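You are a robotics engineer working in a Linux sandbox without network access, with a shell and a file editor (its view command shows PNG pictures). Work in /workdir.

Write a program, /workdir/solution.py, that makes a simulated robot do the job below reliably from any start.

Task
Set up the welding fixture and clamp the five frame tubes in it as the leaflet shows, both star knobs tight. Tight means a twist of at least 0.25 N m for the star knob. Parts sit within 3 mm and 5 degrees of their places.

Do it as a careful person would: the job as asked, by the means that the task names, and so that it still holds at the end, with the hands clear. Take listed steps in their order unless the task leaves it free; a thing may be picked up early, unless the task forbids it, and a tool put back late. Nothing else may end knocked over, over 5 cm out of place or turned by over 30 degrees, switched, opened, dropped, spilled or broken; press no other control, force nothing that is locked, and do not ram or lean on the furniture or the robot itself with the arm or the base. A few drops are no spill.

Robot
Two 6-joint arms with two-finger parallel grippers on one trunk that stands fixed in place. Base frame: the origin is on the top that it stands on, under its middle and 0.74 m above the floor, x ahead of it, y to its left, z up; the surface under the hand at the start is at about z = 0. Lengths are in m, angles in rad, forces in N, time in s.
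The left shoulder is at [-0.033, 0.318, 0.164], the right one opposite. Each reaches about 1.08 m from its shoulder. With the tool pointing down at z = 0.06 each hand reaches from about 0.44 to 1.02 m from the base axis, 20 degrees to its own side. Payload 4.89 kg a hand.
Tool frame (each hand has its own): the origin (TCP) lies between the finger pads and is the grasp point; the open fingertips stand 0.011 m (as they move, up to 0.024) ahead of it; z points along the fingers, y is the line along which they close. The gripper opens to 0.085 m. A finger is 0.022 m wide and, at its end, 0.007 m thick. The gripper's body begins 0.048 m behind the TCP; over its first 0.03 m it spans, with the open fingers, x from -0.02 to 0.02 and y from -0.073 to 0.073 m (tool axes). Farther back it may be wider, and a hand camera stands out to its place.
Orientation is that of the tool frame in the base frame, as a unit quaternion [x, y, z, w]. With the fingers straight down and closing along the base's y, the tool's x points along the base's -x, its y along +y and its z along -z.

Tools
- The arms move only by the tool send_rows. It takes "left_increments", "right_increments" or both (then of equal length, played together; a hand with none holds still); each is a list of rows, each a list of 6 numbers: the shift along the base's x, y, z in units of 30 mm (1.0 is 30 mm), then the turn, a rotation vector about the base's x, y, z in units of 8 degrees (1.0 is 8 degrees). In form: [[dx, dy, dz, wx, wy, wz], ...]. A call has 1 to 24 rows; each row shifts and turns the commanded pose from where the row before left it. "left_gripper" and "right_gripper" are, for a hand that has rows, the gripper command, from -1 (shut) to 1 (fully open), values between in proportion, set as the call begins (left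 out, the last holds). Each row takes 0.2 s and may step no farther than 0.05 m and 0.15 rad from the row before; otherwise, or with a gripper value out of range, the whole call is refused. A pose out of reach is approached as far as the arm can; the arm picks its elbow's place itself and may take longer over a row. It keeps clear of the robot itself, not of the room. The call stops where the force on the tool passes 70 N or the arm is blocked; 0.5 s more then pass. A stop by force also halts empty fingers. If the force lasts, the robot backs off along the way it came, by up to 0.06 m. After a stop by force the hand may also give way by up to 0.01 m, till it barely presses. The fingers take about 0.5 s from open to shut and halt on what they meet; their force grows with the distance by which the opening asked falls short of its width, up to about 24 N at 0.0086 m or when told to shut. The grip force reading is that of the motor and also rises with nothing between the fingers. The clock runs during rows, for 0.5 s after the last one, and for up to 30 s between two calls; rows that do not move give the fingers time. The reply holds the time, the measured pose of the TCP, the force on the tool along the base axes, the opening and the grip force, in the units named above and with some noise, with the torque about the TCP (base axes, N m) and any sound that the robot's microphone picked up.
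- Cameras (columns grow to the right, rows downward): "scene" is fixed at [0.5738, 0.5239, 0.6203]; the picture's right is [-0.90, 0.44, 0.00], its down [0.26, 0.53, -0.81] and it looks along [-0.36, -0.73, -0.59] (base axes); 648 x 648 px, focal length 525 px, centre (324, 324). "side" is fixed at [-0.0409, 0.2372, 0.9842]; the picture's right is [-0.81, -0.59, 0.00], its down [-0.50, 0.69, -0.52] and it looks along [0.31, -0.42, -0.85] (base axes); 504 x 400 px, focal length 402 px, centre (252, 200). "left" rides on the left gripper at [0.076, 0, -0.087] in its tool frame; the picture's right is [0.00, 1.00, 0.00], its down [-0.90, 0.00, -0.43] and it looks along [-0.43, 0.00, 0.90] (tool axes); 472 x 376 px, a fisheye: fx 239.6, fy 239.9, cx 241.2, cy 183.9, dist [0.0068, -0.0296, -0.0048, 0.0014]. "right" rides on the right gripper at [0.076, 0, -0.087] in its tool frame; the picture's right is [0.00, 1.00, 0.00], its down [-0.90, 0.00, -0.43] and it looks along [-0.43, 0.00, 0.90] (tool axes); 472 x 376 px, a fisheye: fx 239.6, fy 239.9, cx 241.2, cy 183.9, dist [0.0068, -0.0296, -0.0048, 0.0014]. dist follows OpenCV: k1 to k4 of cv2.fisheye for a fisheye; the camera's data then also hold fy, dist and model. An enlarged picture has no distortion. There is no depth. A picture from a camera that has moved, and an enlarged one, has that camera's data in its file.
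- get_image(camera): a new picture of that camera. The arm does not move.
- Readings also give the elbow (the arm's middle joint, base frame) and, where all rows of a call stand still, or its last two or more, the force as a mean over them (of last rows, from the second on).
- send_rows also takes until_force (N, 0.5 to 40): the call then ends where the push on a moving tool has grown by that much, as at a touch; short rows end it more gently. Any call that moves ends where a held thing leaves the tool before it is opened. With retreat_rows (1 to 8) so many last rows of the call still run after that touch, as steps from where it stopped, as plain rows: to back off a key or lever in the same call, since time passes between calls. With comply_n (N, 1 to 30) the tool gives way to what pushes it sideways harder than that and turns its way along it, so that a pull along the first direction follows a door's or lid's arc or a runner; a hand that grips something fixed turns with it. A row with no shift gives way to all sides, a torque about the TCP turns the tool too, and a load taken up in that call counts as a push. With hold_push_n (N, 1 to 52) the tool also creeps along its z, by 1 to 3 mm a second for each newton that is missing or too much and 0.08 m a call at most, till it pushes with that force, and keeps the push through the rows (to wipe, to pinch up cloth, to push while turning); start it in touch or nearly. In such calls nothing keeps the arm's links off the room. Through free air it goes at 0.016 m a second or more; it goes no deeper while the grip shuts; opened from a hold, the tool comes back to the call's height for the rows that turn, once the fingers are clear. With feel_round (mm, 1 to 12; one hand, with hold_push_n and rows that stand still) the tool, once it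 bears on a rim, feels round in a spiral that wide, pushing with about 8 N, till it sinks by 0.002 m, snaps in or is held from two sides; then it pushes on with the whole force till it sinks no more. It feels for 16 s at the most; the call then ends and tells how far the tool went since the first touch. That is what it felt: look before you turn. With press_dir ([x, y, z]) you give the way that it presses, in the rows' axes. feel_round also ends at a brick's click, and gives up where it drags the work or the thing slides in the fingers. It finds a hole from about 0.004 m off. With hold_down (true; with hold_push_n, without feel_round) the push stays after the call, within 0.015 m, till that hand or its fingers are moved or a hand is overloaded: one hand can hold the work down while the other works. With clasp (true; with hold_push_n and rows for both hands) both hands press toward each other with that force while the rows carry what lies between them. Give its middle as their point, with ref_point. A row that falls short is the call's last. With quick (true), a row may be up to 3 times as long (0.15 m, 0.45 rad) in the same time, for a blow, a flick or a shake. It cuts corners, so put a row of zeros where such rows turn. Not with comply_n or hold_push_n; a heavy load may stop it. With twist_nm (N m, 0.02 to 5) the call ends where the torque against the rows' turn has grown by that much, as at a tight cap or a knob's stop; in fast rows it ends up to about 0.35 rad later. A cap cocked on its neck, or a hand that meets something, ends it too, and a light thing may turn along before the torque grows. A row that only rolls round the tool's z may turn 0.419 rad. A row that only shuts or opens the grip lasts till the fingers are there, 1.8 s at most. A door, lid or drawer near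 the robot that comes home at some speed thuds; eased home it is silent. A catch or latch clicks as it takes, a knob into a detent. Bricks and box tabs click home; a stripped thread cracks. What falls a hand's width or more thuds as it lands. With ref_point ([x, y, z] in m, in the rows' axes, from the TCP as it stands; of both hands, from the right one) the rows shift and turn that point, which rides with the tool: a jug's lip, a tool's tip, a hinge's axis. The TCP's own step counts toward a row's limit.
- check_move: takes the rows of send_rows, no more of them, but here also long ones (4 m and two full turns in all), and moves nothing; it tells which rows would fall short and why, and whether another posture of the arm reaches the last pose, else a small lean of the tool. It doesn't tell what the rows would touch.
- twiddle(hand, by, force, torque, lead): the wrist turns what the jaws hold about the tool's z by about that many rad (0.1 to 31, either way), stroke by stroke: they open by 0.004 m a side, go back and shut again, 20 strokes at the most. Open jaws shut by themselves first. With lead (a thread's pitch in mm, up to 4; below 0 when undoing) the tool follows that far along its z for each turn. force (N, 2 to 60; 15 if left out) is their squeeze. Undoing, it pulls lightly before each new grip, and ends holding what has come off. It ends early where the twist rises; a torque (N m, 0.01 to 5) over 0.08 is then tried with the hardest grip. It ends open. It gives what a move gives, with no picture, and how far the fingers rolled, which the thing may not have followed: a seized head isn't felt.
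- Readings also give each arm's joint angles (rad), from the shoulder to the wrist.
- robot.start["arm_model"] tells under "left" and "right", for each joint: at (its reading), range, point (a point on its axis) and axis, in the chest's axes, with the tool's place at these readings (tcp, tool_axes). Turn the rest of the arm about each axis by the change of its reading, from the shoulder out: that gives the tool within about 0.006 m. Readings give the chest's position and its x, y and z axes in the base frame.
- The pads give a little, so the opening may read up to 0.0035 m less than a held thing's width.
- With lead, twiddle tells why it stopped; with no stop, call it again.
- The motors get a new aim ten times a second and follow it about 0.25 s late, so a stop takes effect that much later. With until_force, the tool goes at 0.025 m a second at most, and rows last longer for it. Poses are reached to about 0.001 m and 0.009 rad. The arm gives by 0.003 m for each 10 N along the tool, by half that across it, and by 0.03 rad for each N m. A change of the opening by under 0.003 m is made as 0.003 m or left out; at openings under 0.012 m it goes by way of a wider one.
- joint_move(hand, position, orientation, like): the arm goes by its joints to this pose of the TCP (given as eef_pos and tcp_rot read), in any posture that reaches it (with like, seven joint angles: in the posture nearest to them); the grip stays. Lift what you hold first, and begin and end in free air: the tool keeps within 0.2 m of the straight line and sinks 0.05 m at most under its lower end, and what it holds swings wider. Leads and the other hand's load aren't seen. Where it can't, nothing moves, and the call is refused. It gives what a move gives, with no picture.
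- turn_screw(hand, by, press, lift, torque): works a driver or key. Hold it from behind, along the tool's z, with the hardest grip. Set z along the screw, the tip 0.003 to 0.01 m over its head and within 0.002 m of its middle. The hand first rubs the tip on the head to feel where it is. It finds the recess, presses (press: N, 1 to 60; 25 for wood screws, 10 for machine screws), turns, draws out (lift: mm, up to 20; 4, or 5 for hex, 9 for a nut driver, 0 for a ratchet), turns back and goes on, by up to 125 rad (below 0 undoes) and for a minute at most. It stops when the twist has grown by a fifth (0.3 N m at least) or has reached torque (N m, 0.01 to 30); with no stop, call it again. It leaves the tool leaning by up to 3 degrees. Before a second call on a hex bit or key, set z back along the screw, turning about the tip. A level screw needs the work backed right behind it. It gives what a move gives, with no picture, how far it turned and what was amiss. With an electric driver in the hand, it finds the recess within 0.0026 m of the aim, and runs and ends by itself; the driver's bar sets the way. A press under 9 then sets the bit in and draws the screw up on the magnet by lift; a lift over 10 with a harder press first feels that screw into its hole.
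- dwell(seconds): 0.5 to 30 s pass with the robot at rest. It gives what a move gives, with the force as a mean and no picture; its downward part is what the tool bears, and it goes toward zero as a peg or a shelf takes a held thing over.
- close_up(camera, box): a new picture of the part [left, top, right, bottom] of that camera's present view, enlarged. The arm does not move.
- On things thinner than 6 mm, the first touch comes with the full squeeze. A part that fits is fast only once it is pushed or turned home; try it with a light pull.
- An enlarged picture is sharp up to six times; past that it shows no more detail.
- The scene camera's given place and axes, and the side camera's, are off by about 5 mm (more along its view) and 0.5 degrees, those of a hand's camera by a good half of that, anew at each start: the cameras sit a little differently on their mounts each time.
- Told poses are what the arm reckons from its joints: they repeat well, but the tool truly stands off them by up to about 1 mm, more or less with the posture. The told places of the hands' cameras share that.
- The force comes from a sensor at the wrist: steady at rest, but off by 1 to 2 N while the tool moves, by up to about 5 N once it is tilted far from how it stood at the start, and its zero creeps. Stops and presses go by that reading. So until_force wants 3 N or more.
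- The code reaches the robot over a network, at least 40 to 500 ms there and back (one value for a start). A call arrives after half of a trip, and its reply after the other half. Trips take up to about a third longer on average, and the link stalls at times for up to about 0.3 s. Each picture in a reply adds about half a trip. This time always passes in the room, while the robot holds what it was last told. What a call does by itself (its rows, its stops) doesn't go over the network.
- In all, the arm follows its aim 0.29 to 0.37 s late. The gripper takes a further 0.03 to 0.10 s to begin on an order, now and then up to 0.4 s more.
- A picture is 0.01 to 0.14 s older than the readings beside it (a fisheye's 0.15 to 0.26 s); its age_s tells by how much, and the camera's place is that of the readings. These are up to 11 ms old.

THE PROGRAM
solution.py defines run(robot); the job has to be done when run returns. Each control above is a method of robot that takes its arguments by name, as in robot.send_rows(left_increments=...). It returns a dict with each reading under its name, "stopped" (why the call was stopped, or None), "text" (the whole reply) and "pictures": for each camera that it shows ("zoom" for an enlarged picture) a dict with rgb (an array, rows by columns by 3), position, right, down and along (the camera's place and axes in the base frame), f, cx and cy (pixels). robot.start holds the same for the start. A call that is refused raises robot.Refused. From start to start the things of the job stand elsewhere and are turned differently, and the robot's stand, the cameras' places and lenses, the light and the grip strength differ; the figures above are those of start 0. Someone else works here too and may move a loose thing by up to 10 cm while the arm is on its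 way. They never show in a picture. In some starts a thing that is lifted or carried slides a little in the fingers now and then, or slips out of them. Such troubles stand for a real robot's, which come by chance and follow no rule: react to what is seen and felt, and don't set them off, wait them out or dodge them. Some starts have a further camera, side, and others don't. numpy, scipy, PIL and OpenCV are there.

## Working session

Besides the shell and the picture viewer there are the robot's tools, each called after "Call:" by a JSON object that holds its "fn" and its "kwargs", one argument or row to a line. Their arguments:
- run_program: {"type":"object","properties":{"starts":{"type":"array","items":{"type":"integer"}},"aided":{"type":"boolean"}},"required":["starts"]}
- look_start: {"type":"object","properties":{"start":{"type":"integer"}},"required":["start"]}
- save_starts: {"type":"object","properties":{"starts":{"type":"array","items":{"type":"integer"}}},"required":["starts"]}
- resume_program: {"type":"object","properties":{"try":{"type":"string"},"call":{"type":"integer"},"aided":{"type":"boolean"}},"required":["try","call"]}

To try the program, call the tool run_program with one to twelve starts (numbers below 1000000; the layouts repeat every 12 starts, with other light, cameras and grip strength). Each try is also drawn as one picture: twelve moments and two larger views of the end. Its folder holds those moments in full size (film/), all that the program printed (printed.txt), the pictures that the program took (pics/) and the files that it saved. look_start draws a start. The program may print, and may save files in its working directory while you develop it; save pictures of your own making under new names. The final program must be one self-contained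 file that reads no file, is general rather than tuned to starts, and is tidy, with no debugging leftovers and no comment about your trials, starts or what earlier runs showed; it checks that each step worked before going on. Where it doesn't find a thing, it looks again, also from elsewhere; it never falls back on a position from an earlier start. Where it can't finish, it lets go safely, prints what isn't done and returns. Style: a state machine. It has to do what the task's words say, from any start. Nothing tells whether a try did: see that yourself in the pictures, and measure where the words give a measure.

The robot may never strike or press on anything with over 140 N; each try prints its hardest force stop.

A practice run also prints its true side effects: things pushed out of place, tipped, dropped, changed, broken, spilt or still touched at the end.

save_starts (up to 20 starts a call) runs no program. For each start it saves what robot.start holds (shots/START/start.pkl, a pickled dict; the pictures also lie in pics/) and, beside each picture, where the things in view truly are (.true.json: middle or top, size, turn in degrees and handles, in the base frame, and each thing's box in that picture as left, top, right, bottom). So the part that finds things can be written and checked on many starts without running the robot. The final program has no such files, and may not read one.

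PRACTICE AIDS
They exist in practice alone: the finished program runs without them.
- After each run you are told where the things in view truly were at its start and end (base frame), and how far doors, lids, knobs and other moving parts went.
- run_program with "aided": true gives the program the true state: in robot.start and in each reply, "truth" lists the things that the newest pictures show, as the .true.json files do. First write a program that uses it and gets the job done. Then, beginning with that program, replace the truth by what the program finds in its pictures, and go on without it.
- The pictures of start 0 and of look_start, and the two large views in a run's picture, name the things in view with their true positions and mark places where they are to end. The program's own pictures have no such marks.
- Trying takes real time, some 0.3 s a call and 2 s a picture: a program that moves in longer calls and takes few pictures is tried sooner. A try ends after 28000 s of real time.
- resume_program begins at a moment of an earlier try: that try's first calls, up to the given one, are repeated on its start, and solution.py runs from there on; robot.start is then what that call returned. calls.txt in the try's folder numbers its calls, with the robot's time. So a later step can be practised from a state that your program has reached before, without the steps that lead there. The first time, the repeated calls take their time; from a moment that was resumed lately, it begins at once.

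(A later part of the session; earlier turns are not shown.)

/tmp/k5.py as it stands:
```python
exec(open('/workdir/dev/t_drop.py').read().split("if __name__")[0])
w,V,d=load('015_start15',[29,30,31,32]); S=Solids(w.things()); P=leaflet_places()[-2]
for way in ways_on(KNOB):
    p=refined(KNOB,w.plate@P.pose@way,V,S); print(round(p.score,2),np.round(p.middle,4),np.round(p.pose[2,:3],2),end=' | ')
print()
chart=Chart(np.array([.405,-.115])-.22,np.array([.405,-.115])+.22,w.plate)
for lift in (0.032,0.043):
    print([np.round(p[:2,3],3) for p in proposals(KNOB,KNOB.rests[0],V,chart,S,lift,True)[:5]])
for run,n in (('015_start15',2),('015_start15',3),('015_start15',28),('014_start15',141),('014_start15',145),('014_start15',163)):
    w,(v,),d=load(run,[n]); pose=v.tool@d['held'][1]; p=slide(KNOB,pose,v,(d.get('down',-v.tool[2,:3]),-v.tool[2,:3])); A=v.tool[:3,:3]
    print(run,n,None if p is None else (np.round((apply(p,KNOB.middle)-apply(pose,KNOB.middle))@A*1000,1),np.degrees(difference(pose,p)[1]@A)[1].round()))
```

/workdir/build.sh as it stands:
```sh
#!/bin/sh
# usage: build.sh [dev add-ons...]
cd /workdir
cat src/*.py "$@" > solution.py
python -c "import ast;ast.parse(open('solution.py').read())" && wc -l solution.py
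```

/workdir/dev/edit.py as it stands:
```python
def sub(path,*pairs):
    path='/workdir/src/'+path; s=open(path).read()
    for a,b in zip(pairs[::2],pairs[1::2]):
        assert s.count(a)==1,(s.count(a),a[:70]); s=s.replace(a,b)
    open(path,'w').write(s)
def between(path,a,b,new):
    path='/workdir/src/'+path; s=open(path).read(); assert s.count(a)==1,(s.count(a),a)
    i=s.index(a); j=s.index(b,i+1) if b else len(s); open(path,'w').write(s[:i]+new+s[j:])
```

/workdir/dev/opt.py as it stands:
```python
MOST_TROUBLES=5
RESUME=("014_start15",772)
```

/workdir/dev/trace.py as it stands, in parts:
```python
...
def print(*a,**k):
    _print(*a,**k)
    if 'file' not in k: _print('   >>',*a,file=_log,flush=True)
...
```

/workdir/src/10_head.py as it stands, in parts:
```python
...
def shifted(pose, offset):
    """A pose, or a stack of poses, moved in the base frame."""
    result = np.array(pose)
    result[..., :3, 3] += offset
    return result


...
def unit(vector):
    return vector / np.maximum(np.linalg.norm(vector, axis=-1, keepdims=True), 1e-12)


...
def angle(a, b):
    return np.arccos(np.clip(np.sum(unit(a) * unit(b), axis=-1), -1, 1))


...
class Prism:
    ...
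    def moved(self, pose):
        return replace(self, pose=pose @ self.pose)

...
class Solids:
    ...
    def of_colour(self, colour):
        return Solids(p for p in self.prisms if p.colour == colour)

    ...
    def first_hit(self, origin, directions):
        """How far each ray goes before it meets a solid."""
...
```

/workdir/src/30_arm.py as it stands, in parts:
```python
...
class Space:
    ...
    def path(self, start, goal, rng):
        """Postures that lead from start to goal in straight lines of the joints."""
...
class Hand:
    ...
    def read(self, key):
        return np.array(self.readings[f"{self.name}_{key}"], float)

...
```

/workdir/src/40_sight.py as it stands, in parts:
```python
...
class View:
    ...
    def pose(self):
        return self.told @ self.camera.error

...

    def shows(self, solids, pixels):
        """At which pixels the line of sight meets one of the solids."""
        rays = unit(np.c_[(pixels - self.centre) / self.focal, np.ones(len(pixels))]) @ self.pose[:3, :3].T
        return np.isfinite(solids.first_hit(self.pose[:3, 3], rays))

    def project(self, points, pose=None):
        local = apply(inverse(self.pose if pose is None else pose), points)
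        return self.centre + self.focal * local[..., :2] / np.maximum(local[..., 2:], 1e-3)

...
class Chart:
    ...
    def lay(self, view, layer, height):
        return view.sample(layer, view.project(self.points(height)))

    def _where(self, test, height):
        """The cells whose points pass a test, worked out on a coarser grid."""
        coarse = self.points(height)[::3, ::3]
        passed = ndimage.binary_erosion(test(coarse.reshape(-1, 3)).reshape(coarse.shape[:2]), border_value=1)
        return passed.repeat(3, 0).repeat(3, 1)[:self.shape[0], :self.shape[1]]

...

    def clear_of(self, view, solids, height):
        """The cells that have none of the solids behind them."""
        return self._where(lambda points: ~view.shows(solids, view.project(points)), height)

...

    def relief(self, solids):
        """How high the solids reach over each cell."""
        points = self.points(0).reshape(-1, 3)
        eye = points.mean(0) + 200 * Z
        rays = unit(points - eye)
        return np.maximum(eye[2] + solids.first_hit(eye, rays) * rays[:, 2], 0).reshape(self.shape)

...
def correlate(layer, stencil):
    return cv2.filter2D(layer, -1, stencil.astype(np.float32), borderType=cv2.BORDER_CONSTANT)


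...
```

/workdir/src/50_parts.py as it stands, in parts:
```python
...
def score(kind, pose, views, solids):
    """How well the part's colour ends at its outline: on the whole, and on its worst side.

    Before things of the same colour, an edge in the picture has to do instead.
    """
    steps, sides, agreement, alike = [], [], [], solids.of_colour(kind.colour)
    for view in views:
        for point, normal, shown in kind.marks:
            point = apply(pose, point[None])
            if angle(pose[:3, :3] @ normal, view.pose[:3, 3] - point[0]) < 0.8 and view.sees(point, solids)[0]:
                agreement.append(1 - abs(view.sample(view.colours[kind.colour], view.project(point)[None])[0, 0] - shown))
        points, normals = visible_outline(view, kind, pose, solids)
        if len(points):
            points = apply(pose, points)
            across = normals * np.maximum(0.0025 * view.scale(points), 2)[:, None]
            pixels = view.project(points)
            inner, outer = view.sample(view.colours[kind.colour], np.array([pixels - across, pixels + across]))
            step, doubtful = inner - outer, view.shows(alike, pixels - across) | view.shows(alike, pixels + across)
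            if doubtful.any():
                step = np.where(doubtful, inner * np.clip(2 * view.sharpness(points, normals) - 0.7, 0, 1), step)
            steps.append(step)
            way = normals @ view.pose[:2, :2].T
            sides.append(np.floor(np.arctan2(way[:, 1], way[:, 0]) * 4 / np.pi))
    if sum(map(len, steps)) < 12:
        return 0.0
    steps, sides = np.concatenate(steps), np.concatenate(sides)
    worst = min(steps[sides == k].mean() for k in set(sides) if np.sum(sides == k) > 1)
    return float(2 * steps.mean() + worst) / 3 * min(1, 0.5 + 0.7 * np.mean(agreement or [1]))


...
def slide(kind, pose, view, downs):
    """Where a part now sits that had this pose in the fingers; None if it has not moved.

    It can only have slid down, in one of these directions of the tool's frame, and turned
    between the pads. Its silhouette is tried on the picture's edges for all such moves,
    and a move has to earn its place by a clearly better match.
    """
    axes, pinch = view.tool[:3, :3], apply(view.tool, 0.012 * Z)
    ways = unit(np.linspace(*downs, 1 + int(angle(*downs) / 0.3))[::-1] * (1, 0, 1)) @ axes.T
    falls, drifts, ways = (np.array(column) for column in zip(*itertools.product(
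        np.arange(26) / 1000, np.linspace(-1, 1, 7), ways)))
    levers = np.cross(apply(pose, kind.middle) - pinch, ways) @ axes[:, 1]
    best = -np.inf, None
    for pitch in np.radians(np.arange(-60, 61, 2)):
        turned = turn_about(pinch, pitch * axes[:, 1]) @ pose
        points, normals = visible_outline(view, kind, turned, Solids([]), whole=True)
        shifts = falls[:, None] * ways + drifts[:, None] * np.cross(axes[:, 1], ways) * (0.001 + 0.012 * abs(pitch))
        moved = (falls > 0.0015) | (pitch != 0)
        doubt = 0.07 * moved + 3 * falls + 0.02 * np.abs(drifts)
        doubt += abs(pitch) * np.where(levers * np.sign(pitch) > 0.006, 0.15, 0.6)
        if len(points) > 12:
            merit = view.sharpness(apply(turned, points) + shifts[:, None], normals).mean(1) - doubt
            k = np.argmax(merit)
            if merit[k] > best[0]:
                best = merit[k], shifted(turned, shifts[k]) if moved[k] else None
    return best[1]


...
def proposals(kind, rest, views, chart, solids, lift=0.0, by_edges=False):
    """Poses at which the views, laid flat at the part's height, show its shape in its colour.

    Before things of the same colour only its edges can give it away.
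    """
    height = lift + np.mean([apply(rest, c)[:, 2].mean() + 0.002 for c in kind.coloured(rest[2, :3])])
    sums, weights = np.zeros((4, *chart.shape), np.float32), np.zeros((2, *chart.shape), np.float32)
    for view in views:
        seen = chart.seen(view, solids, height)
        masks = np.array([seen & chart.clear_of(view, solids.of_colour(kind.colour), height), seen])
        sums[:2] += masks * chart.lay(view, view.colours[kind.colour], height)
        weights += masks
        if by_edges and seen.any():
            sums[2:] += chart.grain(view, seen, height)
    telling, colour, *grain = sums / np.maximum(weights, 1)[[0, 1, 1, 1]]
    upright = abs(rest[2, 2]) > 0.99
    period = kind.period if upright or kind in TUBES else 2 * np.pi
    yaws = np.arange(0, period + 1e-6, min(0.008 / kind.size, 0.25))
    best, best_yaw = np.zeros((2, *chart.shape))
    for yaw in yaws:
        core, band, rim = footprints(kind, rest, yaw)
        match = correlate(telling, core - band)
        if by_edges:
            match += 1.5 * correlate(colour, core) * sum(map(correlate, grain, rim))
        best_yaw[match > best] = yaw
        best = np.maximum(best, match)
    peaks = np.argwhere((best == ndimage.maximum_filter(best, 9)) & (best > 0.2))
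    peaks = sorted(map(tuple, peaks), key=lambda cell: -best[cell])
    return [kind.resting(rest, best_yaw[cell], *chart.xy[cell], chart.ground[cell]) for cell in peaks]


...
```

View /workdir/v/fits.png

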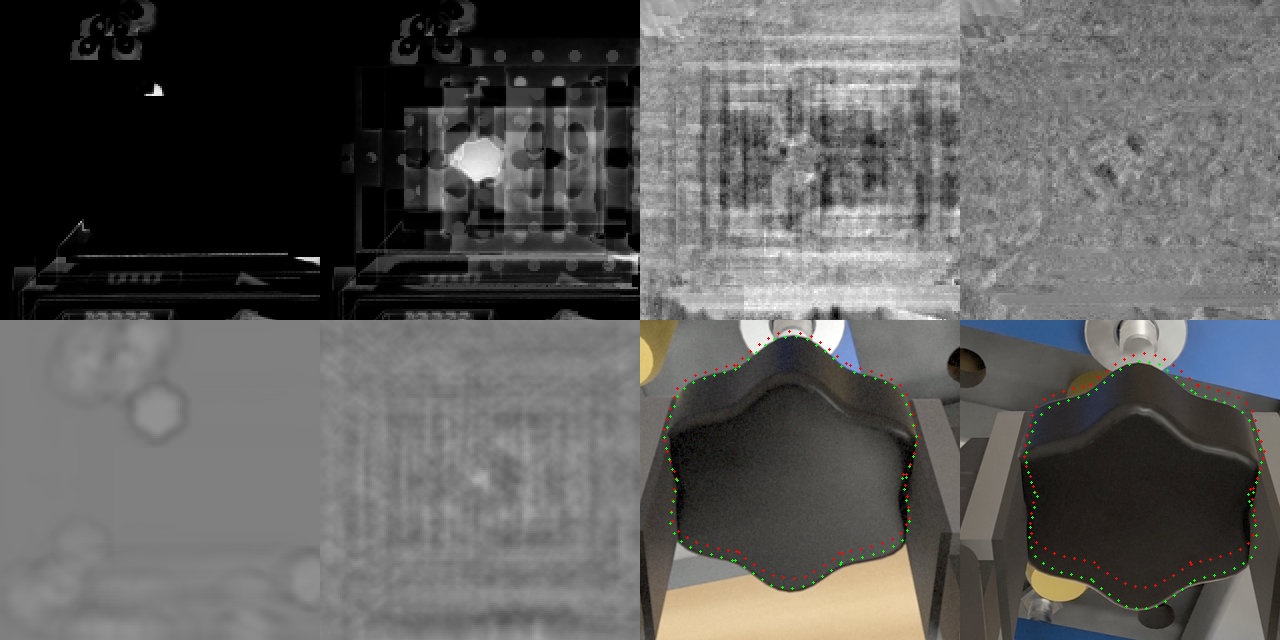

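```bash
cd /workdir && cat > /tmp/e3.py <<'EOF'
import sys; sys.path.insert(0,'/workdir/dev')
from edit import *
between('40_sight.py','    def shows(self','    def project(','''    def shows(self, solids, colour, pixels):
        """At which pixels the first of the solids in the line of sight has that colour."""
        rays = unit(np.c_[(pixels - self.centre) / self.focal, np.ones(len(pixels))]) @ self.pose[:3, :3].T
        ranges = solids.of_colour(colour).first_hit(self.pose[:3, 3], rays)
        shown = np.isfinite(ranges)
        if shown.any():
            shown[shown] = ranges[shown] < solids.first_hit(self.pose[:3, 3], rays[shown]) + 1e-6
        return shown

''')
between('40_sight.py','    def clear_of(self','    def relief(','''    def clear_of(self, view, solids, colour, height):
        """The cells that have nothing of a colour behind them."""
        return self._where(lambda points: ~view.shows(solids, colour, view.project(points)), height)

    def grain(self, view, height):
        """How clearly edges run through the cells, by the cosine and sine of twice their normal's angle."""
        a, b = np.gradient(self.lay(view, view.logs, height), axis=(0, 1))
        return np.sum([a * a - b * b, 2 * a * b], axis=-1) / np.sum(a * a + b * b + 0.03 ** 2, axis=-1)

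''')
sub('50_parts.py',"chart.clear_of(view, solids.of_colour(kind.colour), height)","chart.clear_of(view, solids, kind.colour, height)",
"chart.grain(view, seen, height)","seen * chart.grain(view, height)",
"""        match = correlate(telling, core - band)
        if by_edges:
            match += 1.5 * correlate(colour, core) * sum(map(correlate, grain, rim))
""","""        match = correlate((telling + colour) / 2 if by_edges else telling, core - band)
        if by_edges:
            match += correlate(colour, core) * sum(map(correlate, grain, rim))
""",
"    steps, sides, agreement, alike = [], [], [], solids.of_colour(kind.colour)\n","    steps, sides, agreement = [], [], []\n",
"""            step, doubtful = inner - outer, view.shows(alike, pixels - across) | view.shows(alike, pixels + across)
""","""            step = inner - outer
            doubtful = view.shows(solids, kind.colour, pixels - across) | view.shows(solids, kind.colour, pixels + across)
""",
"""                best = merit[k], shifted(turned, shifts[k]) if moved[k] else None
""","""                best = merit[k], shifted(turned, shifts[k]) if falls[k] > 0.0025 or abs(pitch) > 0.1 else None
""")
EOF
python /tmp/e3.py;  python /tmp/k5.py | tail -9; python dev/t_drop.py 015_start15 knob 29 32 0.405 -0.115; python dev/t_drop.py 014_start13 bar 94 96 0.474 -0.533
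```

```text
0.57 [ 0.4039 -0.1151  0.105 ] [0. 0. 1.] | 0.43 [ 0.4035 -0.1153  0.1102] [0. 0. 1.] | 0.41 [ 0.4039 -0.1151  0.1057] [-0.02  0.03  1.  ] | 0.38 [ 0.4017 -0.1173  0.105 ] [0. 0. 1.] | 0.42 [ 0.4039 -0.1151  0.1057] [0.02 0.02 1.  ] | 0.42 [ 0.4039 -0.1151  0.1061] [ 0.02 -0.01  1.  ] | 0.56 [ 0.4039 -0.1152  0.105 ] [0. 0. 1.] | 0.43 [ 0.4034 -0.1153  0.1102] [0. 0. 1.] | 0.41 [ 0.4039 -0.1151  0.1056] [0.01 0.03 1.  ] | 
[array([ 0.405, -0.115]), array([0.371, 0.053]), array([ 0.365, -0.073]), array([ 0.385, -0.011]), array([ 0.367, -0.011])]
[array([ 0.403, -0.117]), array([ 0.197, -0.315]), array([ 0.393, -0.011])]
015_start15 2 None
015_start15 3 None
015_start15 28 None
014_start15 141 (array([-2.6,  0. , -0.1]), np.float64(-10.0))
014_start15 145 None
014_start15 163 None
lying 4 1.4s
   0.27 [0.4464 0.0728 0.062 ] [0. 0. 1.] overlap False
   0.25 [0.361  0.0755 0.062 ] [0. 0. 1.] overlap False
   0.24 [ 0.3555 -0.1553  0.062 ] [0. 0. 1.] overlap False
tumbled 67 15.3s
   0.48 [ 0.4038 -0.1151  0.1056] [0.01 0.01 1.  ] overlap False
   0.47 [ 0.4038 -0.1151  0.1059] [0.   0.02 1.  ] overlap False
   0.37 [ 0.2489 -0.1625  0.0088] [-0.02 -0.02 -1.  ] overlap False
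[]
lying 1 0.8s
   -0.11 [ 0.4051 -0.4852  0.045 ] [0. 0. 1.] overlap False
tumbled 44 17.5s
   0.78 [ 0.4064 -0.5137  0.0703] [-0.   -0.01  1.  ] overlap True
   0.73 [ 0.4743 -0.5321  0.08  ] [-0.14  0.2   0.97] overlap False
   0.68 [ 0.4744 -0.5322  0.0799] [ 0.14 -0.18  0.97] overlap False
[]
```

```bash
cd /workdir && printf 'MOST_TROUBLES=10\nMOST_SURVEYS=3\ncv2.setNumThreads(1)\n' > dev/opt.py && ./build.sh dev/trace.py dev/opt.py && cat > dev/lint.py <<'EOF'
import ast,builtins,sys,glob
src=''.join(open(f).read() for f in sorted(glob.glob('/workdir/src/*.py'))); T=ast.parse(src)
defs=set(dir(builtins)); attrs=set(); loads=set(); top={}
for n in ast.walk(T):
    if isinstance(n,(ast.FunctionDef,ast.ClassDef)): defs.add(n.name); top[n.name]=n.lineno
    elif isinstance(n,ast.Name): (loads if isinstance(n.ctx,ast.Load) else defs).add(n.id)
    elif isinstance(n,ast.arg): defs.add(n.arg)
    elif isinstance(n,ast.alias): defs.add(n.asname or n.name); top[n.asname or n.name]=0
    elif isinstance(n,ast.ExceptHandler) and n.name: defs.add(n.name)
    elif isinstance(n,ast.Attribute) and isinstance(n.ctx,ast.Load): attrs.add(n.attr)
print('undefined',loads-defs); print('unused',[d for d in defs-set(dir(builtins)) if d not in loads|attrs and not d.startswith('__')])
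print('long',[i+1 for i,l in enumerate(src.split('\n')) if len(l)>120])
EOF
python dev/lint.py
```

```text
2370 solution.py
undefined set()
unused ['_']
long [1136, 1144, 1312, 1607, 1636, 1684, 1698]
```

Call:
{"fn": "run_program", "kwargs": {
  "starts": [24,25,26,27,28,29,30,31,32,33,34,35],
  "aided": true
}}

```text
start 24: the program ran to its end; ended at 2276 s after 922 calls; force stops 0; side effects: none; picture: runs/017_start24/film.png
truly, at the start (base frame, m): corner block middle [0.377, 0.045, 0.022], turned -90.0 degrees; corner block middle [0.377, -0.06, 0.022], turned -90.0 degrees; corner block middle [0.638, -0.007, 0.019], turned 79.0 degrees; corner block middle [0.482, -0.06, 0.022], turned -90.0 degrees; stop pin middle [0.123, 0.025, 0.026], turned 50.0 degrees; stop pin middle [0.598, 0.095, 0.026], turned 173.0 degrees; stop pin middle [0.573, -0.061, 0.026], turned 86.0 degrees; stop pin middle [0.24, -0.19, 0.026], turned 90.0 degrees; long tube middle [0.126, -0.205, 0.013], turned -66.0 degrees; long tube middle [0.219, -0.544, 0.013], turned -83.0 degrees; short tube middle [0.312, -0.601, 0.013], turned 55.0 degrees; short tube middle [0.315, -0.865, 0.013], turned -72.0 degrees; short tube middle [0.393, -0.652, 0.013], turned -95.0 degrees; clamp bar middle [0.468, -0.649, 0.005], turned -90.0 degrees; thick washer middle [0.213, -0.759, 0.004], turned 160.0 degrees; clamp bar middle [0.597, -0.668, 0.005], turned -162.0 degrees
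truly, at the end (base frame, m): corner block middle [0.48, -0.49, 0.044], turned -90.0 degrees; corner block middle [0.33, -0.19, 0.044], turned 90.0 degrees; corner block middle [0.33, -0.49, 0.044], turned -180.0 degrees; corner block middle [0.48, -0.19, 0.044], turned 0.0 degrees; stop pin middle [0.405, -0.365, 0.052], turned -22.0 degrees; stop pin middle [0.405, -0.215, 0.052], turned 137.0 degrees; stop pin middle [0.405, -0.315, 0.052], turned 73.0 degrees; stop pin middle [0.405, -0.465, 0.052], turned 38.0 degrees; long tube middle [0.329, -0.34, 0.053], turned -90.0 degrees; long tube middle [0.481, -0.339, 0.053], turned -90.0 degrees; short tube middle [0.406, -0.34, 0.053], turned 0.0 degrees; short tube middle [0.406, -0.189, 0.053], turned 0.0 degrees; short tube middle [0.406, -0.491, 0.053], turned 0.0 degrees; clamp bar middle [0.405, -0.415, 0.07], turned 0.0 degrees; thick washer middle [0.405, -0.415, 0.079], turned -129.0 degrees; clamp bar middle [0.406, -0.265, 0.07], turned 180.0 degrees
inspect: the stop pin does not lie as it did
inspect: the clamp bar does not lie as it did
tighten: the knob does not sit on its washer
tighten: the knob does not sit on its washer
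tighten: the knob does not sit on its washer
tighten: the knob does not sit on its washer
tighten: the knob does not sit on its washer
tighten: the knob does not sit on its washer
tighten: the knob does not sit on its washer
tighten: the knob does not sit on its washer
tighten: the knob does not sit on its washer
Not done: step 9, star knob 1 of 2
real 3087s cpu 261s troubles 11 mem 259

start 25: the program ran to its end; ended at 1944 s after 767 calls; force stops 0; side effects: none; picture: runs/017_start25/film.png
truly, at the start (base frame, m): corner block middle [0.162, -0.253, 0.019], turned -8.0 degrees; corner block middle [0.377, -0.16, 0.022], turned -90.0 degrees; corner block middle [0.659, -0.134, 0.019], turned 98.0 degrees; corner block middle [0.482, -0.16, 0.022], turned -90.0 degrees; stop pin middle [0.547, -0.028, 0.026], turned 36.0 degrees; stop pin middle [0.515, 0.026, 0.012], turned -29.0 degrees; stop pin middle [0.447, 0.093, 0.012], turned -157.0 degrees; stop pin middle [0.119, -0.086, 0.026], turned 171.0 degrees; long tube middle [0.227, -0.273, 0.013], turned -89.0 degrees; long tube middle [0.235, -0.643, 0.013], turned -85.0 degrees; short tube middle [0.145, -0.827, 0.013], turned -83.0 degrees; short tube middle [0.167, -0.547, 0.013], turned 97.0 degrees; short tube middle [0.349, -0.875, 0.013], turned -26.0 degrees; clamp bar middle [0.455, -0.772, 0.005], turned -90.0 degrees; thick washer middle [0.227, -0.852, 0.004], turned -156.0 degrees; clamp bar middle [0.563, -0.741, 0.005], turned -59.0 degrees
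truly, at the end (base frame, m): corner block middle [0.33, -0.29, 0.044], turned 90.0 degrees; corner block middle [0.48, -0.59, 0.044], turned -90.0 degrees; corner block middle [0.33, -0.59, 0.044], turned -180.0 degrees; corner block middle [0.48, -0.29, 0.044], turned 0.0 degrees; stop pin middle [0.405, -0.315, 0.052], turned 48.0 degrees; stop pin middle [0.405, -0.415, 0.052], turned -119.0 degrees; stop pin middle [0.405, -0.465, 0.052], turned 169.0 degrees; stop pin middle [0.405, -0.565, 0.052], turned 77.0 degrees; long tube middle [0.329, -0.44, 0.053], turned 90.0 degrees; long tube middle [0.481, -0.44, 0.052], turned -90.0 degrees; short tube middle [0.406, -0.289, 0.053], turned 0.0 degrees; short tube middle [0.404, -0.44, 0.053], turned 180.0 degrees; short tube middle [0.404, -0.59, 0.053], turned 0.0 degrees; clamp bar middle [0.405, -0.365, 0.07], turned 0.0 degrees; thick washer middle [0.405, -0.516, 0.079], turned -120.0 degrees; clamp bar middle [0.405, -0.515, 0.07], turned 0.0 degrees
inspect: the corner block does not lie as it did
seat: the tube's end did not find its stop
seat: the tube's end did not find its stop
seat: the tube's end did not find its stop
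inspect: the long tube does not lie as it did
The stop pin has slid in the fingers.
The fixture is set up and both knobs are tight.
real 2634s cpu 114s troubles 5 mem 266

start 26: the program ran to its end; ended at 1821 s after 682 calls; force stops 0; side effects: none; picture: runs/017_start26/film.png
truly, at the start (base frame, m): corner block middle [0.105, 0.072, 0.019], turned 61.0 degrees; corner block middle [0.377, 0.19, 0.022], turned -90.0 degrees; corner block middle [0.606, 0.222, 0.019], turned 179.0 degrees; corner block middle [0.482, 0.19, 0.022], turned -90.0 degrees; stop pin middle [0.546, 0.308, 0.026], turned -165.0 degrees; stop pin middle [0.409, 0.403, 0.012], turned -3.0 degrees; stop pin middle [0.173, -0.05, 0.026], turned 58.0 degrees; stop pin middle [0.102, 0.21, 0.026], turned 62.0 degrees; long tube middle [0.231, 0.092, 0.013], turned -90.0 degrees; long tube middle [0.23, -0.262, 0.013], turned -93.0 degrees; short tube middle [0.135, -0.235, 0.013], turned 95.0 degrees; short tube middle [0.303, -0.42, 0.013], turned -102.0 degrees; short tube middle [0.4, -0.403, 0.013], turned -92.0 degrees; clamp bar middle [0.48, -0.617, 0.005], turned 1.0 degrees; thick washer middle [0.222, -0.546, 0.004], turned -104.0 degrees; clamp bar middle [0.595, -0.464, 0.005], turned 32.0 degrees
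truly, at the end (base frame, m): corner block middle [0.48, -0.24, 0.044], turned -90.0 degrees; corner block middle [0.48, 0.06, 0.044], turned 0.0 degrees; corner block middle [0.33, -0.24, 0.044], turned -180.0 degrees; corner block middle [0.33, 0.06, 0.044], turned 90.0 degrees; stop pin middle [0.405, -0.115, 0.052], turned 175.0 degrees; stop pin middle [0.405, -0.215, 0.052], turned 116.0 degrees; stop pin middle [0.405, -0.065, 0.052], turned 72.0 degrees; stop pin middle [0.405, 0.035, 0.052], turned 37.0 degrees; long tube middle [0.329, -0.089, 0.053], turned -90.0 degrees; long tube middle [0.48, -0.09, 0.053], turned -90.0 degrees; short tube middle [0.404, -0.241, 0.053], turned 180.0 degrees; short tube middle [0.406, 0.061, 0.053], turned 0.0 degrees; short tube middle [0.404, -0.089, 0.053], turned -180.0 degrees; clamp bar middle [0.405, -0.165, 0.07], turned 0.0 degrees; thick washer middle [0.405, -0.166, 0.079], turned -145.0 degrees; clamp bar middle [0.406, -0.016, 0.07], turned 0.0 degrees
The stop pin has slid in the fingers.
The stop pin has slid in the fingers.
The fixture is set up and both knobs are tight.
real 2266s cpu 87s troubles 0 mem 261

start 27: the program ran to its end; ended at 2167 s after 892 calls; force stops 0; side effects: none; picture: runs/017_start27/film.png
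truly, at the start (base frame, m): corner block middle [0.377, 0.345, 0.022], turned -90.0 degrees; corner block middle [0.377, 0.24, 0.022], turned -90.0 degrees; corner block middle [0.558, 0.35, 0.02], turned 103.0 degrees; corner block middle [0.482, 0.24, 0.022], turned -90.0 degrees; stop pin middle [0.159, 0.115, 0.026], turned -102.0 degrees; stop pin middle [0.101, 0.195, 0.026], turned -49.0 degrees; stop pin middle [0.14, 0.252, 0.026], turned 74.0 degrees; stop pin middle [0.371, 0.421, 0.026], turned -128.0 degrees; long tube middle [0.226, 0.13, 0.013], turned -93.0 degrees; long tube middle [0.231, -0.214, 0.013], turned -96.0 degrees; short tube middle [0.211, -0.46, 0.013], turned -116.0 degrees; short tube middle [0.404, -0.349, 0.013], turned -98.0 degrees; short tube middle [0.406, -0.551, 0.013], turned 8.0 degrees; clamp bar middle [0.466, -0.398, 0.005], turned -90.0 degrees; thick washer middle [0.106, -0.148, 0.004], turned -152.0 degrees; clamp bar middle [0.583, -0.398, 0.005], turned -74.0 degrees
truly, at the end (base frame, m): corner block middle [0.33, -0.19, 0.044], turned -180.0 degrees; corner block middle [0.48, 0.11, 0.044], turned 0.0 degrees; corner block middle [0.48, -0.19, 0.044], turned -90.0 degrees; corner block middle [0.33, 0.11, 0.044], turned 90.0 degrees; stop pin middle [0.405, -0.015, 0.052], turned -127.0 degrees; stop pin middle [0.405, -0.065, 0.052], turned -86.0 degrees; stop pin middle [0.405, 0.085, 0.052], turned 35.0 degrees; stop pin middle [0.405, -0.165, 0.052], turned 142.0 degrees; long tube middle [0.329, -0.039, 0.053], turned -90.0 degrees; long tube middle [0.481, -0.041, 0.053], turned -90.0 degrees; short tube middle [0.404, -0.039, 0.053], turned 0.0 degrees; short tube middle [0.406, 0.111, 0.053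], turned 0.0 degrees; short tube middle [0.404, -0.191, 0.053], turned 0.0 degrees; clamp bar middle [0.405, -0.114, 0.07], turned 180.0 degrees; thick washer middle [0.405, -0.116, 0.079], turned -153.0 degrees; clamp bar middle [0.406, 0.035, 0.07], turned 0.0 degrees
inspect: the corner block does not lie as it did
inspect: the corner block does not lie as it did
grasp: the long tube is not in the fingers
grasp: the short tube is not in the fingers
carry: the left arm did not get where it was sent (stopped in row 6 (left hand): the held thing left the tool; the commanded pose is now the measured one)
tighten: the knob does not sit on its washer
tighten: the knob does not sit on its washer
tighten: the knob does not sit on its washer
tighten: the knob does not sit on its washer
tighten: the knob does not sit on its washer
tighten: the knob does not sit on its washer
Not done: step 9, star knob 1 of 2; step 9, star knob 2 of 2
real 2950s cpu 212s troubles 11 mem 262

start 28: the program ran to its end; ended at 1605 s after 677 calls; force stops 0; side effects: none; picture: runs/017_start28/film.png
truly, at the start (base frame, m): corner block middle [0.259, -0.079, 0.021], turned -77.0 degrees; corner block middle [0.377, -0.26, 0.022], turned -90.0 degrees; corner block middle [0.482, -0.155, 0.022], turned -90.0 degrees; corner block middle [0.627, -0.16, 0.019], turned 106.0 degrees; stop pin middle [0.364, -0.061, 0.026], turned -138.0 degrees; stop pin middle [0.104, -0.077, 0.026], turned 34.0 degrees; stop pin middle [0.45, -0.031, 0.026], turned 72.0 degrees; stop pin middle [0.056, -0.212, 0.026], turned -88.0 degrees; long tube middle [0.219, -0.374, 0.013], turned -95.0 degrees; long tube middle [0.231, -0.722, 0.013], turned -90.0 degrees; short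 tube middle [0.058, -0.779, 0.013], turned -88.0 degrees; short tube middle [0.106, -0.578, 0.013], turned -135.0 degrees; short tube middle [0.38, -0.858, 0.013], turned -82.0 degrees; clamp bar middle [0.455, -0.905, 0.005], turned -86.0 degrees; thick washer middle [0.315, -1.093, 0.004], turned 112.0 degrees; clamp bar middle [0.627, -0.937, 0.005], turned -49.0 degrees
truly, at the end (base frame, m): corner block middle [0.33, -0.69, 0.044], turned -180.0 degrees; corner block middle [0.48, -0.39, 0.044], turned 0.0 degrees; corner block middle [0.48, -0.69, 0.044], turned -90.0 degrees; corner block middle [0.33, -0.39, 0.044], turned 90.0 degrees; stop pin middle [0.405, -0.515, 0.052], turned 156.0 degrees; stop pin middle [0.405, -0.415, 0.052], turned -39.0 degrees; stop pin middle [0.405, -0.565, 0.052], turned 6.0 degrees; stop pin middle [0.405, -0.665, 0.052], turned 102.0 degrees; long tube middle [0.33, -0.539, 0.053], turned 90.0 degrees; long tube middle [0.481, -0.539, 0.053], turned -90.0 degrees; short tube middle [0.406, -0.389, 0.053], turned 0.0 degrees; short tube middle [0.406, -0.539, 0.053], turned 0.0 degrees; short tube middle [0.404, -0.69, 0.053], turned 0.0 degrees; clamp bar middle [0.406, -0.615, 0.07], turned 0.0 degrees; thick washer middle [0.406, -0.615, 0.079], turned 134.0 degrees; clamp bar middle [0.406, -0.465, 0.07], turned 0.0 degrees
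inspect: the stop pin does not lie as it did
The stop pin has slid in the fingers.
The fixture is set up and both knobs are tight.
real 2112s cpu 79s troubles 1 mem 269

start 29: the program ran to its end; ended at 1691 s after 714 calls; force stops 0; side effects: none; picture: runs/017_start29/film.png
truly, at the start (base frame, m): corner block middle [0.617, 0.251, 0.019], turned -126.0 degrees; corner block middle [0.377, 0.14, 0.022], turned -90.0 degrees; corner block middle [0.482, 0.245, 0.022], turned -90.0 degrees; corner block middle [0.623, 0.144, 0.019], turned 168.0 degrees; stop pin middle [0.464, 0.072, 0.026], turned -40.0 degrees; stop pin middle [0.172, 0.036, 0.026], turned 84.0 degrees; stop pin middle [0.112, -0.119, 0.026], turned -140.0 degrees; stop pin middle [0.402, 0.27, 0.03], turned 101.0 degrees; long tube middle [0.227, 0.059, 0.013], turned -90.0 degrees; long tube middle [0.24, -0.309, 0.013], turned -91.0 degrees; short tube middle [0.308, -0.476, 0.013], turned -98.0 degrees; short tube middle [0.106, -0.291, 0.013], turned 110.0 degrees; short tube middle [0.212, -0.663, 0.013], turned -4.0 degrees; clamp bar middle [0.441, -0.421, 0.005], turned -13.0 degrees; thick washer middle [0.174, -0.498, 0.004], turned -35.0 degrees; clamp bar middle [0.622, -0.535, 0.005], turned 153.0 degrees
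truly, at the end (base frame, m): corner block middle [0.33, -0.29, 0.044], turned -180.0 degrees; corner block middle [0.33, 0.01, 0.044], turned 90.0 degrees; corner block middle [0.48, 0.01, 0.044], turned 0.0 degrees; corner block middle [0.48, -0.29, 0.044], turned -90.0 degrees; stop pin middle [0.405, -0.015, 0.052], turned -32.0 degrees; stop pin middle [0.405, -0.115, 0.052], turned 65.0 degrees; stop pin middle [0.405, -0.165, 0.052], turned -130.0 degrees; stop pin middle [0.405, -0.265, 0.052], turned 34.0 degrees; long tube middle [0.331, -0.14, 0.053], turned -90.0 degrees; long tube middle [0.481, -0.14, 0.053], turned -90.0 degrees; short tube middle [0.406, 0.011, 0.053], turned 0.0 degrees; short tube middle [0.406, -0.139, 0.053], turned 0.0 degrees; short tube middle [0.406, -0.29, 0.053], turned 0.0 degrees; clamp bar middle [0.405, -0.214, 0.07], turned 0.0 degrees; thick washer middle [0.406, -0.215, 0.079], turned -73.0 degrees; clamp bar middle [0.406, -0.064, 0.07], turned -180.0 degrees
inspect: the corner block does not lie as it did
grasp: the fingers met something 18 mm above the stop pin
The short tube has slid in the fingers.
The fixture is set up and both knobs are tight.
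real 2263s cpu 105s troubles 2 mem 259

start 30: the program ran to its end; ended at 1971 s after 697 calls; force stops 0; side effects: none; picture: runs/017_start30/film.png
truly, at the start (base frame, m): corner block middle [0.377, -0.055, 0.022], turned -90.0 degrees; corner block middle [0.068, -0.159, 0.019], turned -46.0 degrees; corner block middle [0.56, -0.014, 0.019], turned 118.0 degrees; corner block middle [0.482, -0.16, 0.022], turned -90.0 degrees; stop pin middle [0.342, 0.039, 0.026], turned -118.0 degrees; stop pin middle [0.186, -0.031, 0.026], turned 106.0 degrees; stop pin middle [0.6, -0.149, 0.026], turned 3.0 degrees; stop pin middle [0.141, -0.293, 0.026], turned 169.0 degrees; long tube middle [0.231, -0.258, 0.013], turned -90.0 degrees; long tube middle [0.084, -0.64, 0.013], turned -112.0 degrees; short tube middle [0.215, -0.505, 0.013], turned 74.0 degrees; short tube middle [0.328, -0.854, 0.013], turned 10.0 degrees; short tube middle [0.511, -0.783, 0.013], turned 88.0 degrees; clamp bar middle [0.452, -0.734, 0.005], turned -97.0 degrees; thick washer middle [0.235, -0.641, 0.004], turned 7.0 degrees; clamp bar middle [0.622, -0.849, 0.005], turned 101.0 degrees
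truly, at the end (base frame, m): corner block middle [0.48, -0.59, 0.044], turned -90.0 degrees; corner block middle [0.33, -0.59, 0.044], turned 180.0 degrees; corner block middle [0.33, -0.29, 0.044], turned 90.0 degrees; corner block middle [0.48, -0.29, 0.044], turned 0.0 degrees; stop pin middle [0.405, -0.315, 0.052], turned -133.0 degrees; stop pin middle [0.405, -0.465, 0.052], turned 14.0 degrees; stop pin middle [0.405, -0.415, 0.052], turned -36.0 degrees; stop pin middle [0.405, -0.565, 0.052], turned 2.0 degrees; long tube middle [0.33, -0.439, 0.053], turned 90.0 degrees; long tube middle [0.481, -0.439, 0.053], turned -90.0 degrees; short tube middle [0.406, -0.441, 0.053], turned 180.0 degrees; short tube middle [0.406, -0.289, 0.053], turned 0.0 degrees; short tube middle [0.404, -0.59, 0.053], turned -180.0 degrees; clamp bar middle [0.404, -0.515, 0.07], turned 0.0 degrees; thick washer middle [0.406, -0.515, 0.079], turned 41.0 degrees; clamp bar middle [0.405, -0.365, 0.07], turned 180.0 degrees
seat: the corner block stopped 5 mm above its place
The corner block has slid in the fingers.
grasp: the stop pin is not in the fingers
The short tube has slid in the fingers.
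The fixture is set up and both knobs are tight.
real 2543s cpu 90s troubles 2 mem 265

start 31: the program ran to its end; ended at 1665 s after 728 calls; force stops 0; side effects: none; picture: runs/017_start31/film.png
truly, at the start (base frame, m): corner block middle [0.377, -0.155, 0.022], turned -90.0 degrees; corner block middle [0.59, -0.206, 0.019], turned -109.0 degrees; corner block middle [0.506, -0.06, 0.019], turned -139.0 degrees; corner block middle [0.482, -0.26, 0.022], turned -90.0 degrees; stop pin middle [0.176, -0.127, 0.026], turned 173.0 degrees; stop pin middle [0.344, -0.322, 0.026], turned -16.0 degrees; stop pin middle [0.173, -0.568, 0.026], turned 136.0 degrees; stop pin middle [0.155, -0.496, 0.026], turned 161.0 degrees; long tube middle [0.224, -0.315, 0.013], turned -89.0 degrees; long tube middle [0.135, -0.799, 0.013], turned 9.0 degrees; short tube middle [0.476, -1.057, 0.013], turned 13.0 degrees; short tube middle [0.376, -0.813, 0.013], turned -37.0 degrees; short tube middle [0.335, -0.967, 0.013], turned 171.0 degrees; clamp bar middle [0.46, -0.88, 0.005], turned -90.0 degrees; thick washer middle [0.222, -0.874, 0.004], turned 66.0 degrees; clamp bar middle [0.593, -0.915, 0.005], turned -71.0 degrees
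truly, at the end (base frame, m): corner block middle [0.33, -0.69, 0.044], turned -180.0 degrees; corner block middle [0.33, -0.39, 0.044], turned 90.0 degrees; corner block middle [0.48, -0.69, 0.044], turned -90.0 degrees; corner block middle [0.48, -0.39, 0.044], turned 0.0 degrees; stop pin middle [0.406, -0.515, 0.052], turned 102.0 degrees; stop pin middle [0.405, -0.415, 0.052], turned 20.0 degrees; stop pin middle [0.405, -0.565, 0.052], turned 88.0 degrees; stop pin middle [0.405, -0.665, 0.052], turned 142.0 degrees; long tube middle [0.33, -0.539, 0.053], turned 90.0 degrees; long tube middle [0.481, -0.539, 0.053], turned 90.0 degrees; short tube middle [0.404, -0.54, 0.053], turned 0.0 degrees; short tube middle [0.404, -0.691, 0.053], turned 0.0 degrees; short tube middle [0.406, -0.389, 0.053], turned 0.0 degrees; clamp bar middle [0.405, -0.616, 0.07], turned 0.0 degrees; thick washer middle [0.405, -0.615, 0.079], turned 91.0 degrees; clamp bar middle [0.405, -0.465, 0.07], turned 0.0 degrees
inspect: the corner block does not lie as it did
carry: the right arm did not get where it was sent (stopped in row 15 (right hand): the held thing left the tool; the commanded pose is now the measured one)
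carry: the right arm did not get where it was sent (stopped in row 5 (right hand): the held thing left the tool; the commanded pose is now the measured one)
The stop pin has slid in the fingers.
The fixture is set up and both knobs are tight.
real 2317s cpu 94s troubles 3 mem 248

start 32: the program ran to its end; ended at 1819 s after 843 calls; force stops 0; side effects: none; picture: runs/017_start32/film.png
truly, at the start (base frame, m): corner block middle [0.377, -0.055, 0.022], turned -90.0 degrees; corner block middle [0.377, -0.16, 0.022], turned -90.0 degrees; corner block middle [0.594, -0.159, 0.019], turned -131.0 degrees; corner block middle [0.482, -0.16, 0.022], turned -90.0 degrees; stop pin middle [0.143, -0.049, 0.026], turned -5.0 degrees; stop pin middle [0.488, -0.227, 0.026], turned -83.0 degrees; stop pin middle [0.326, 0.04, 0.026], turned 112.0 degrees; stop pin middle [0.579, 0.006, 0.012], turned -86.0 degrees; long tube middle [0.233, -0.234, 0.013], turned -88.0 degrees; long tube middle [0.234, -0.609, 0.013], turned -89.0 degrees; short tube middle [0.353, -0.748, 0.013], turned -72.0 degrees; short tube middle [0.141, -0.576, 0.013], turned 41.0 degrees; short tube middle [0.138, -0.761, 0.013], turned 0.0 degrees; clamp bar middle [0.515, -0.774, 0.005], turned -79.0 degrees; thick washer middle [0.072, -0.662, 0.004], turned -151.0 degrees; clamp bar middle [0.639, -0.798, 0.005], turned 69.0 degrees
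truly, at the end (base frame, m): corner block middle [0.48, -0.29, 0.044], turned 0.0 degrees; corner block middle [0.48, -0.59, 0.044], turned -90.0 degrees; corner block middle [0.33, -0.29, 0.044], turned 90.0 degrees; corner block middle [0.33, -0.59, 0.044], turned -180.0 degrees; stop pin middle [0.405, -0.415, 0.052], turned -50.0 degrees; stop pin middle [0.405, -0.315, 0.052], turned -67.0 degrees; stop pin middle [0.405, -0.465, 0.052], turned 81.0 degrees; stop pin middle [0.405, -0.565, 0.052], turned -44.0 degrees; long tube middle [0.481, -0.44, 0.053], turned -90.0 degrees; long tube middle [0.33, -0.44, 0.053], turned -90.0 degrees; short tube middle [0.404, -0.59, 0.053], turned 0.0 degrees; short tube middle [0.406, -0.439, 0.053], turned -180.0 degrees; short tube middle [0.406, -0.289, 0.053], turned -180.0 degrees; clamp bar middle [0.405, -0.514, 0.07], turned 0.0 degrees; thick washer middle [0.404, -0.515, 0.079], turned -157.0 degrees; clamp bar middle [0.405, -0.364, 0.07], turned -180.0 degrees
inspect: the corner block does not lie as it did
carry: the right arm did not get where it was sent (stopped in row 8 (right hand): the held thing left the tool; the commanded pose is now the measured one)
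inspect: the stop pin does not lie as it did
carry: the right arm did not get where it was sent (stopped in row 7 (right hand): the held thing left the tool; the commanded pose is now the measured one)
The stop pin has slid in the fingers.
The stop pin has slid in the fingers.
inspect: the stop pin does not lie as it did
The short tube has slid in the fingers.
grasp: the star knob is not in the fingers
carry: the right arm did not get where it was sent (stopped in row 7 (right hand): the held thing left the tool; the commanded pose is now the measured one)
carry: the right arm did not get where it was sent (stopped in row 7 (right hand): the held thing left the tool; the commanded pose is now the measured one)
choose: no hand can get hold of the star knob
choose: no hand can get hold of the star knob
choose: no hand can get hold of the star knob
Not done: step 9, star knob 1 of 2; step 9, star knob 2 of 2
real 2460s cpu 212s troubles 11 mem 265

start 33: the program ran to its end; ended at 1517 s after 648 calls; force stops 0; side effects: none; picture: runs/017_start33/film.png
truly, at the start (base frame, m): corner block middle [0.582, -0.163, 0.019], turned -144.0 degrees; corner block middle [0.377, -0.26, 0.022], turned -90.0 degrees; corner block middle [0.482, -0.155, 0.022], turned -90.0 degrees; corner block middle [0.087, -0.259, 0.019], turned -142.0 degrees; stop pin middle [0.182, -0.235, 0.026], turned -114.0 degrees; stop pin middle [0.548, -0.259, 0.026], turned -56.0 degrees; stop pin middle [0.221, -0.071, 0.026], turned 149.0 degrees; stop pin middle [0.177, -0.467, 0.026], turned -130.0 degrees; long tube middle [0.24, -0.359, 0.013], turned -87.0 degrees; long tube middle [0.107, -0.711, 0.013], turned -66.0 degrees; short tube middle [0.251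, -0.757, 0.013], turned -53.0 degrees; short tube middle [0.341, -0.845, 0.013], turned -95.0 degrees; short tube middle [0.389, -0.892, 0.013], turned -92.0 degrees; clamp bar middle [0.48, -1.018, 0.005], turned -65.0 degrees; thick washer middle [0.238, -0.985, 0.004], turned 35.0 degrees; clamp bar middle [0.634, -0.921, 0.005], turned 88.0 degrees
truly, at the end (base frame, m): corner block middle [0.33, -0.69, 0.044], turned -180.0 degrees; corner block middle [0.48, -0.39, 0.044], turned 0.0 degrees; corner block middle [0.48, -0.69, 0.044], turned -90.0 degrees; corner block middle [0.33, -0.39, 0.044], turned 90.0 degrees; stop pin middle [0.405, -0.415, 0.052], turned -179.0 degrees; stop pin middle [0.405, -0.515, 0.052], turned -112.0 degrees; stop pin middle [0.405, -0.565, 0.052], turned 50.0 degrees; stop pin middle [0.405, -0.665, 0.052], turned -36.0 degrees; long tube middle [0.33, -0.539, 0.053], turned 90.0 degrees; long tube middle [0.481, -0.54, 0.053], turned 90.0 degrees; short tube middle [0.404, -0.54, 0.053], turned 0.0 degrees; short tube middle [0.404, -0.389, 0.053], turned 0.0 degrees; short tube middle [0.404, -0.69, 0.053], turned 0.0 degrees; clamp bar middle [0.406, -0.615, 0.07], turned 0.0 degrees; thick washer middle [0.406, -0.615, 0.079], turned 62.0 degrees; clamp bar middle [0.406, -0.464, 0.07], turned 0.0 degrees
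grasp: the fingers shut to 0 mm on the star knob
The fixture is set up and both knobs are tight.
real 2082s cpu 93s troubles 1 mem 257

start 34: the program ran to its end; ended at 1852 s after 734 calls; force stops 0; side effects: none; picture: runs/017_start34/film.png
truly, at the start (base frame, m): corner block middle [0.107, -0.078, 0.019], turned 47.0 degrees; corner block middle [0.377, -0.16, 0.022], turned -90.0 degrees; corner block middle [0.67, -0.145, 0.019], turned 75.0 degrees; corner block middle [0.662, -0.018, 0.019], turned -179.0 degrees; stop pin middle [0.232, -0.046, 0.026], turned 39.0 degrees; stop pin middle [0.186, 0.006, 0.026], turned -58.0 degrees; stop pin middle [0.18, -0.307, 0.026], turned -26.0 degrees; stop pin middle [0.178, -0.507, 0.026], turned -174.0 degrees; long tube middle [0.231, -0.258, 0.013], turned -90.0 degrees; long tube middle [0.231, -0.622, 0.013], turned -90.0 degrees; short tube middle [0.145, -0.634, 0.013], turned 50.0 degrees; short tube middle [0.301, -0.748, 0.013], turned 78.0 degrees; short tube middle [0.16, -0.93, 0.013], turned -169.0 degrees; clamp bar middle [0.458, -0.78, 0.005], turned 91.0 degrees; thick washer middle [0.391, -0.8, 0.004], turned 85.0 degrees; clamp bar middle [0.582, -0.809, 0.005], turned 42.0 degrees
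truly, at the end (base frame, m): corner block middle [0.48, -0.59, 0.044], turned -90.0 degrees; corner block middle [0.48, -0.29, 0.044], turned 0.0 degrees; corner block middle [0.33, -0.59, 0.044], turned -180.0 degrees; corner block middle [0.33, -0.29, 0.044], turned 90.0 degrees; stop pin middle [0.405, -0.415, 0.052], turned -50.0 degrees; stop pin middle [0.405, -0.465, 0.052], turned -158.0 degrees; stop pin middle [0.405, -0.315, 0.052], turned 9.0 degrees; stop pin middle [0.405, -0.565, 0.052], turned 180.0 degrees; long tube middle [0.329, -0.44, 0.053], turned -90.0 degrees; long tube middle [0.481, -0.44, 0.053], turned -90.0 degrees; short tube middle [0.404, -0.441, 0.053], turned -180.0 degrees; short tube middle [0.406, -0.591, 0.053], turned -180.0 degrees; short tube middle [0.406, -0.289, 0.053], turned 0.0 degrees; clamp bar middle [0.405, -0.515, 0.07], turned -180.0 degrees; thick washer middle [0.405, -0.515, 0.079], turned 103.0 degrees; clamp bar middle [0.405, -0.365, 0.07], turned 0.0 degrees
inspect: the stop pin does not lie as it did
grasp: the stop pin is not in the fingers
carry: the right arm did not get where it was sent (stopped in row 20 (right hand): the held thing left the tool; the commanded pose is now the measured one)
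The stop pin has slid in the fingers.
The fixture is set up and both knobs are tight.
real 2443s cpu 92s troubles 3 mem 252

start 35: the program ran to its end; ended at 1752 s after 695 calls; force stops 0; side effects: none; picture: runs/017_start35/film.png
truly, at the start (base frame, m): corner block middle [0.571, 0.236, 0.019], turned 90.0 degrees; corner block middle [0.377, 0.24, 0.022], turned -90.0 degrees; corner block middle [0.523, 0.4, 0.022], turned 165.0 degrees; corner block middle [0.482, 0.24, 0.022], turned -90.0 degrees; stop pin middle [0.172, 0.174, 0.026], turned -101.0 degrees; stop pin middle [0.225, 0.422, 0.026], turned -160.0 degrees; stop pin middle [0.167, -0.086, 0.026], turned 137.0 degrees; stop pin middle [0.312, 0.441, 0.026], turned -149.0 degrees; long tube middle [0.235, 0.163, 0.013], turned -86.0 degrees; long tube middle [0.231, -0.222, 0.013], turned -90.0 degrees; short tube middle [0.277, -0.299, 0.013], turned -79.0 degrees; short tube middle [0.108, -0.177, 0.013], turned 104.0 degrees; short tube middle [0.55, -0.288, 0.013], turned -10.0 degrees; clamp bar middle [0.444, -0.394, 0.005], turned -95.0 degrees; thick washer middle [0.148, -0.304, 0.004], turned 137.0 degrees; clamp bar middle [0.6, -0.412, 0.005], turned -45.0 degrees
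truly, at the end (base frame, m): corner block middle [0.48, -0.19, 0.044], turned -90.0 degrees; corner block middle [0.48, 0.11, 0.044], turned 0.0 degrees; corner block middle [0.33, -0.19, 0.044], turned 180.0 degrees; corner block middle [0.33, 0.11, 0.044], turned 90.0 degrees; stop pin middle [0.405, -0.065, 0.052], turned -129.0 degrees; stop pin middle [0.405, -0.165, 0.052], turned 173.0 degrees; stop pin middle [0.405, -0.015, 0.052], turned 166.0 degrees; stop pin middle [0.405, 0.085, 0.052], turned 141.0 degrees; long tube middle [0.329, -0.039, 0.053], turned -90.0 degrees; long tube middle [0.481, -0.039, 0.053], turned -90.0 degrees; short tube middle [0.404, -0.191, 0.053], turned 0.0 degrees; short tube middle [0.406, 0.111, 0.053], turned -180.0 degrees; short tube middle [0.406, -0.04, 0.053], turned 0.0 degrees; clamp bar middle [0.405, 0.035, 0.07], turned 0.0 degrees; thick washer middle [0.405, -0.116, 0.079], turned 154.0 degrees; clamp bar middle [0.406, -0.115, 0.07], turned 0.0 degrees
inspect: the corner block does not lie as it did
The fixture is set up and both knobs are tight.
real 2227s cpu 94s troubles 1 mem 258
```

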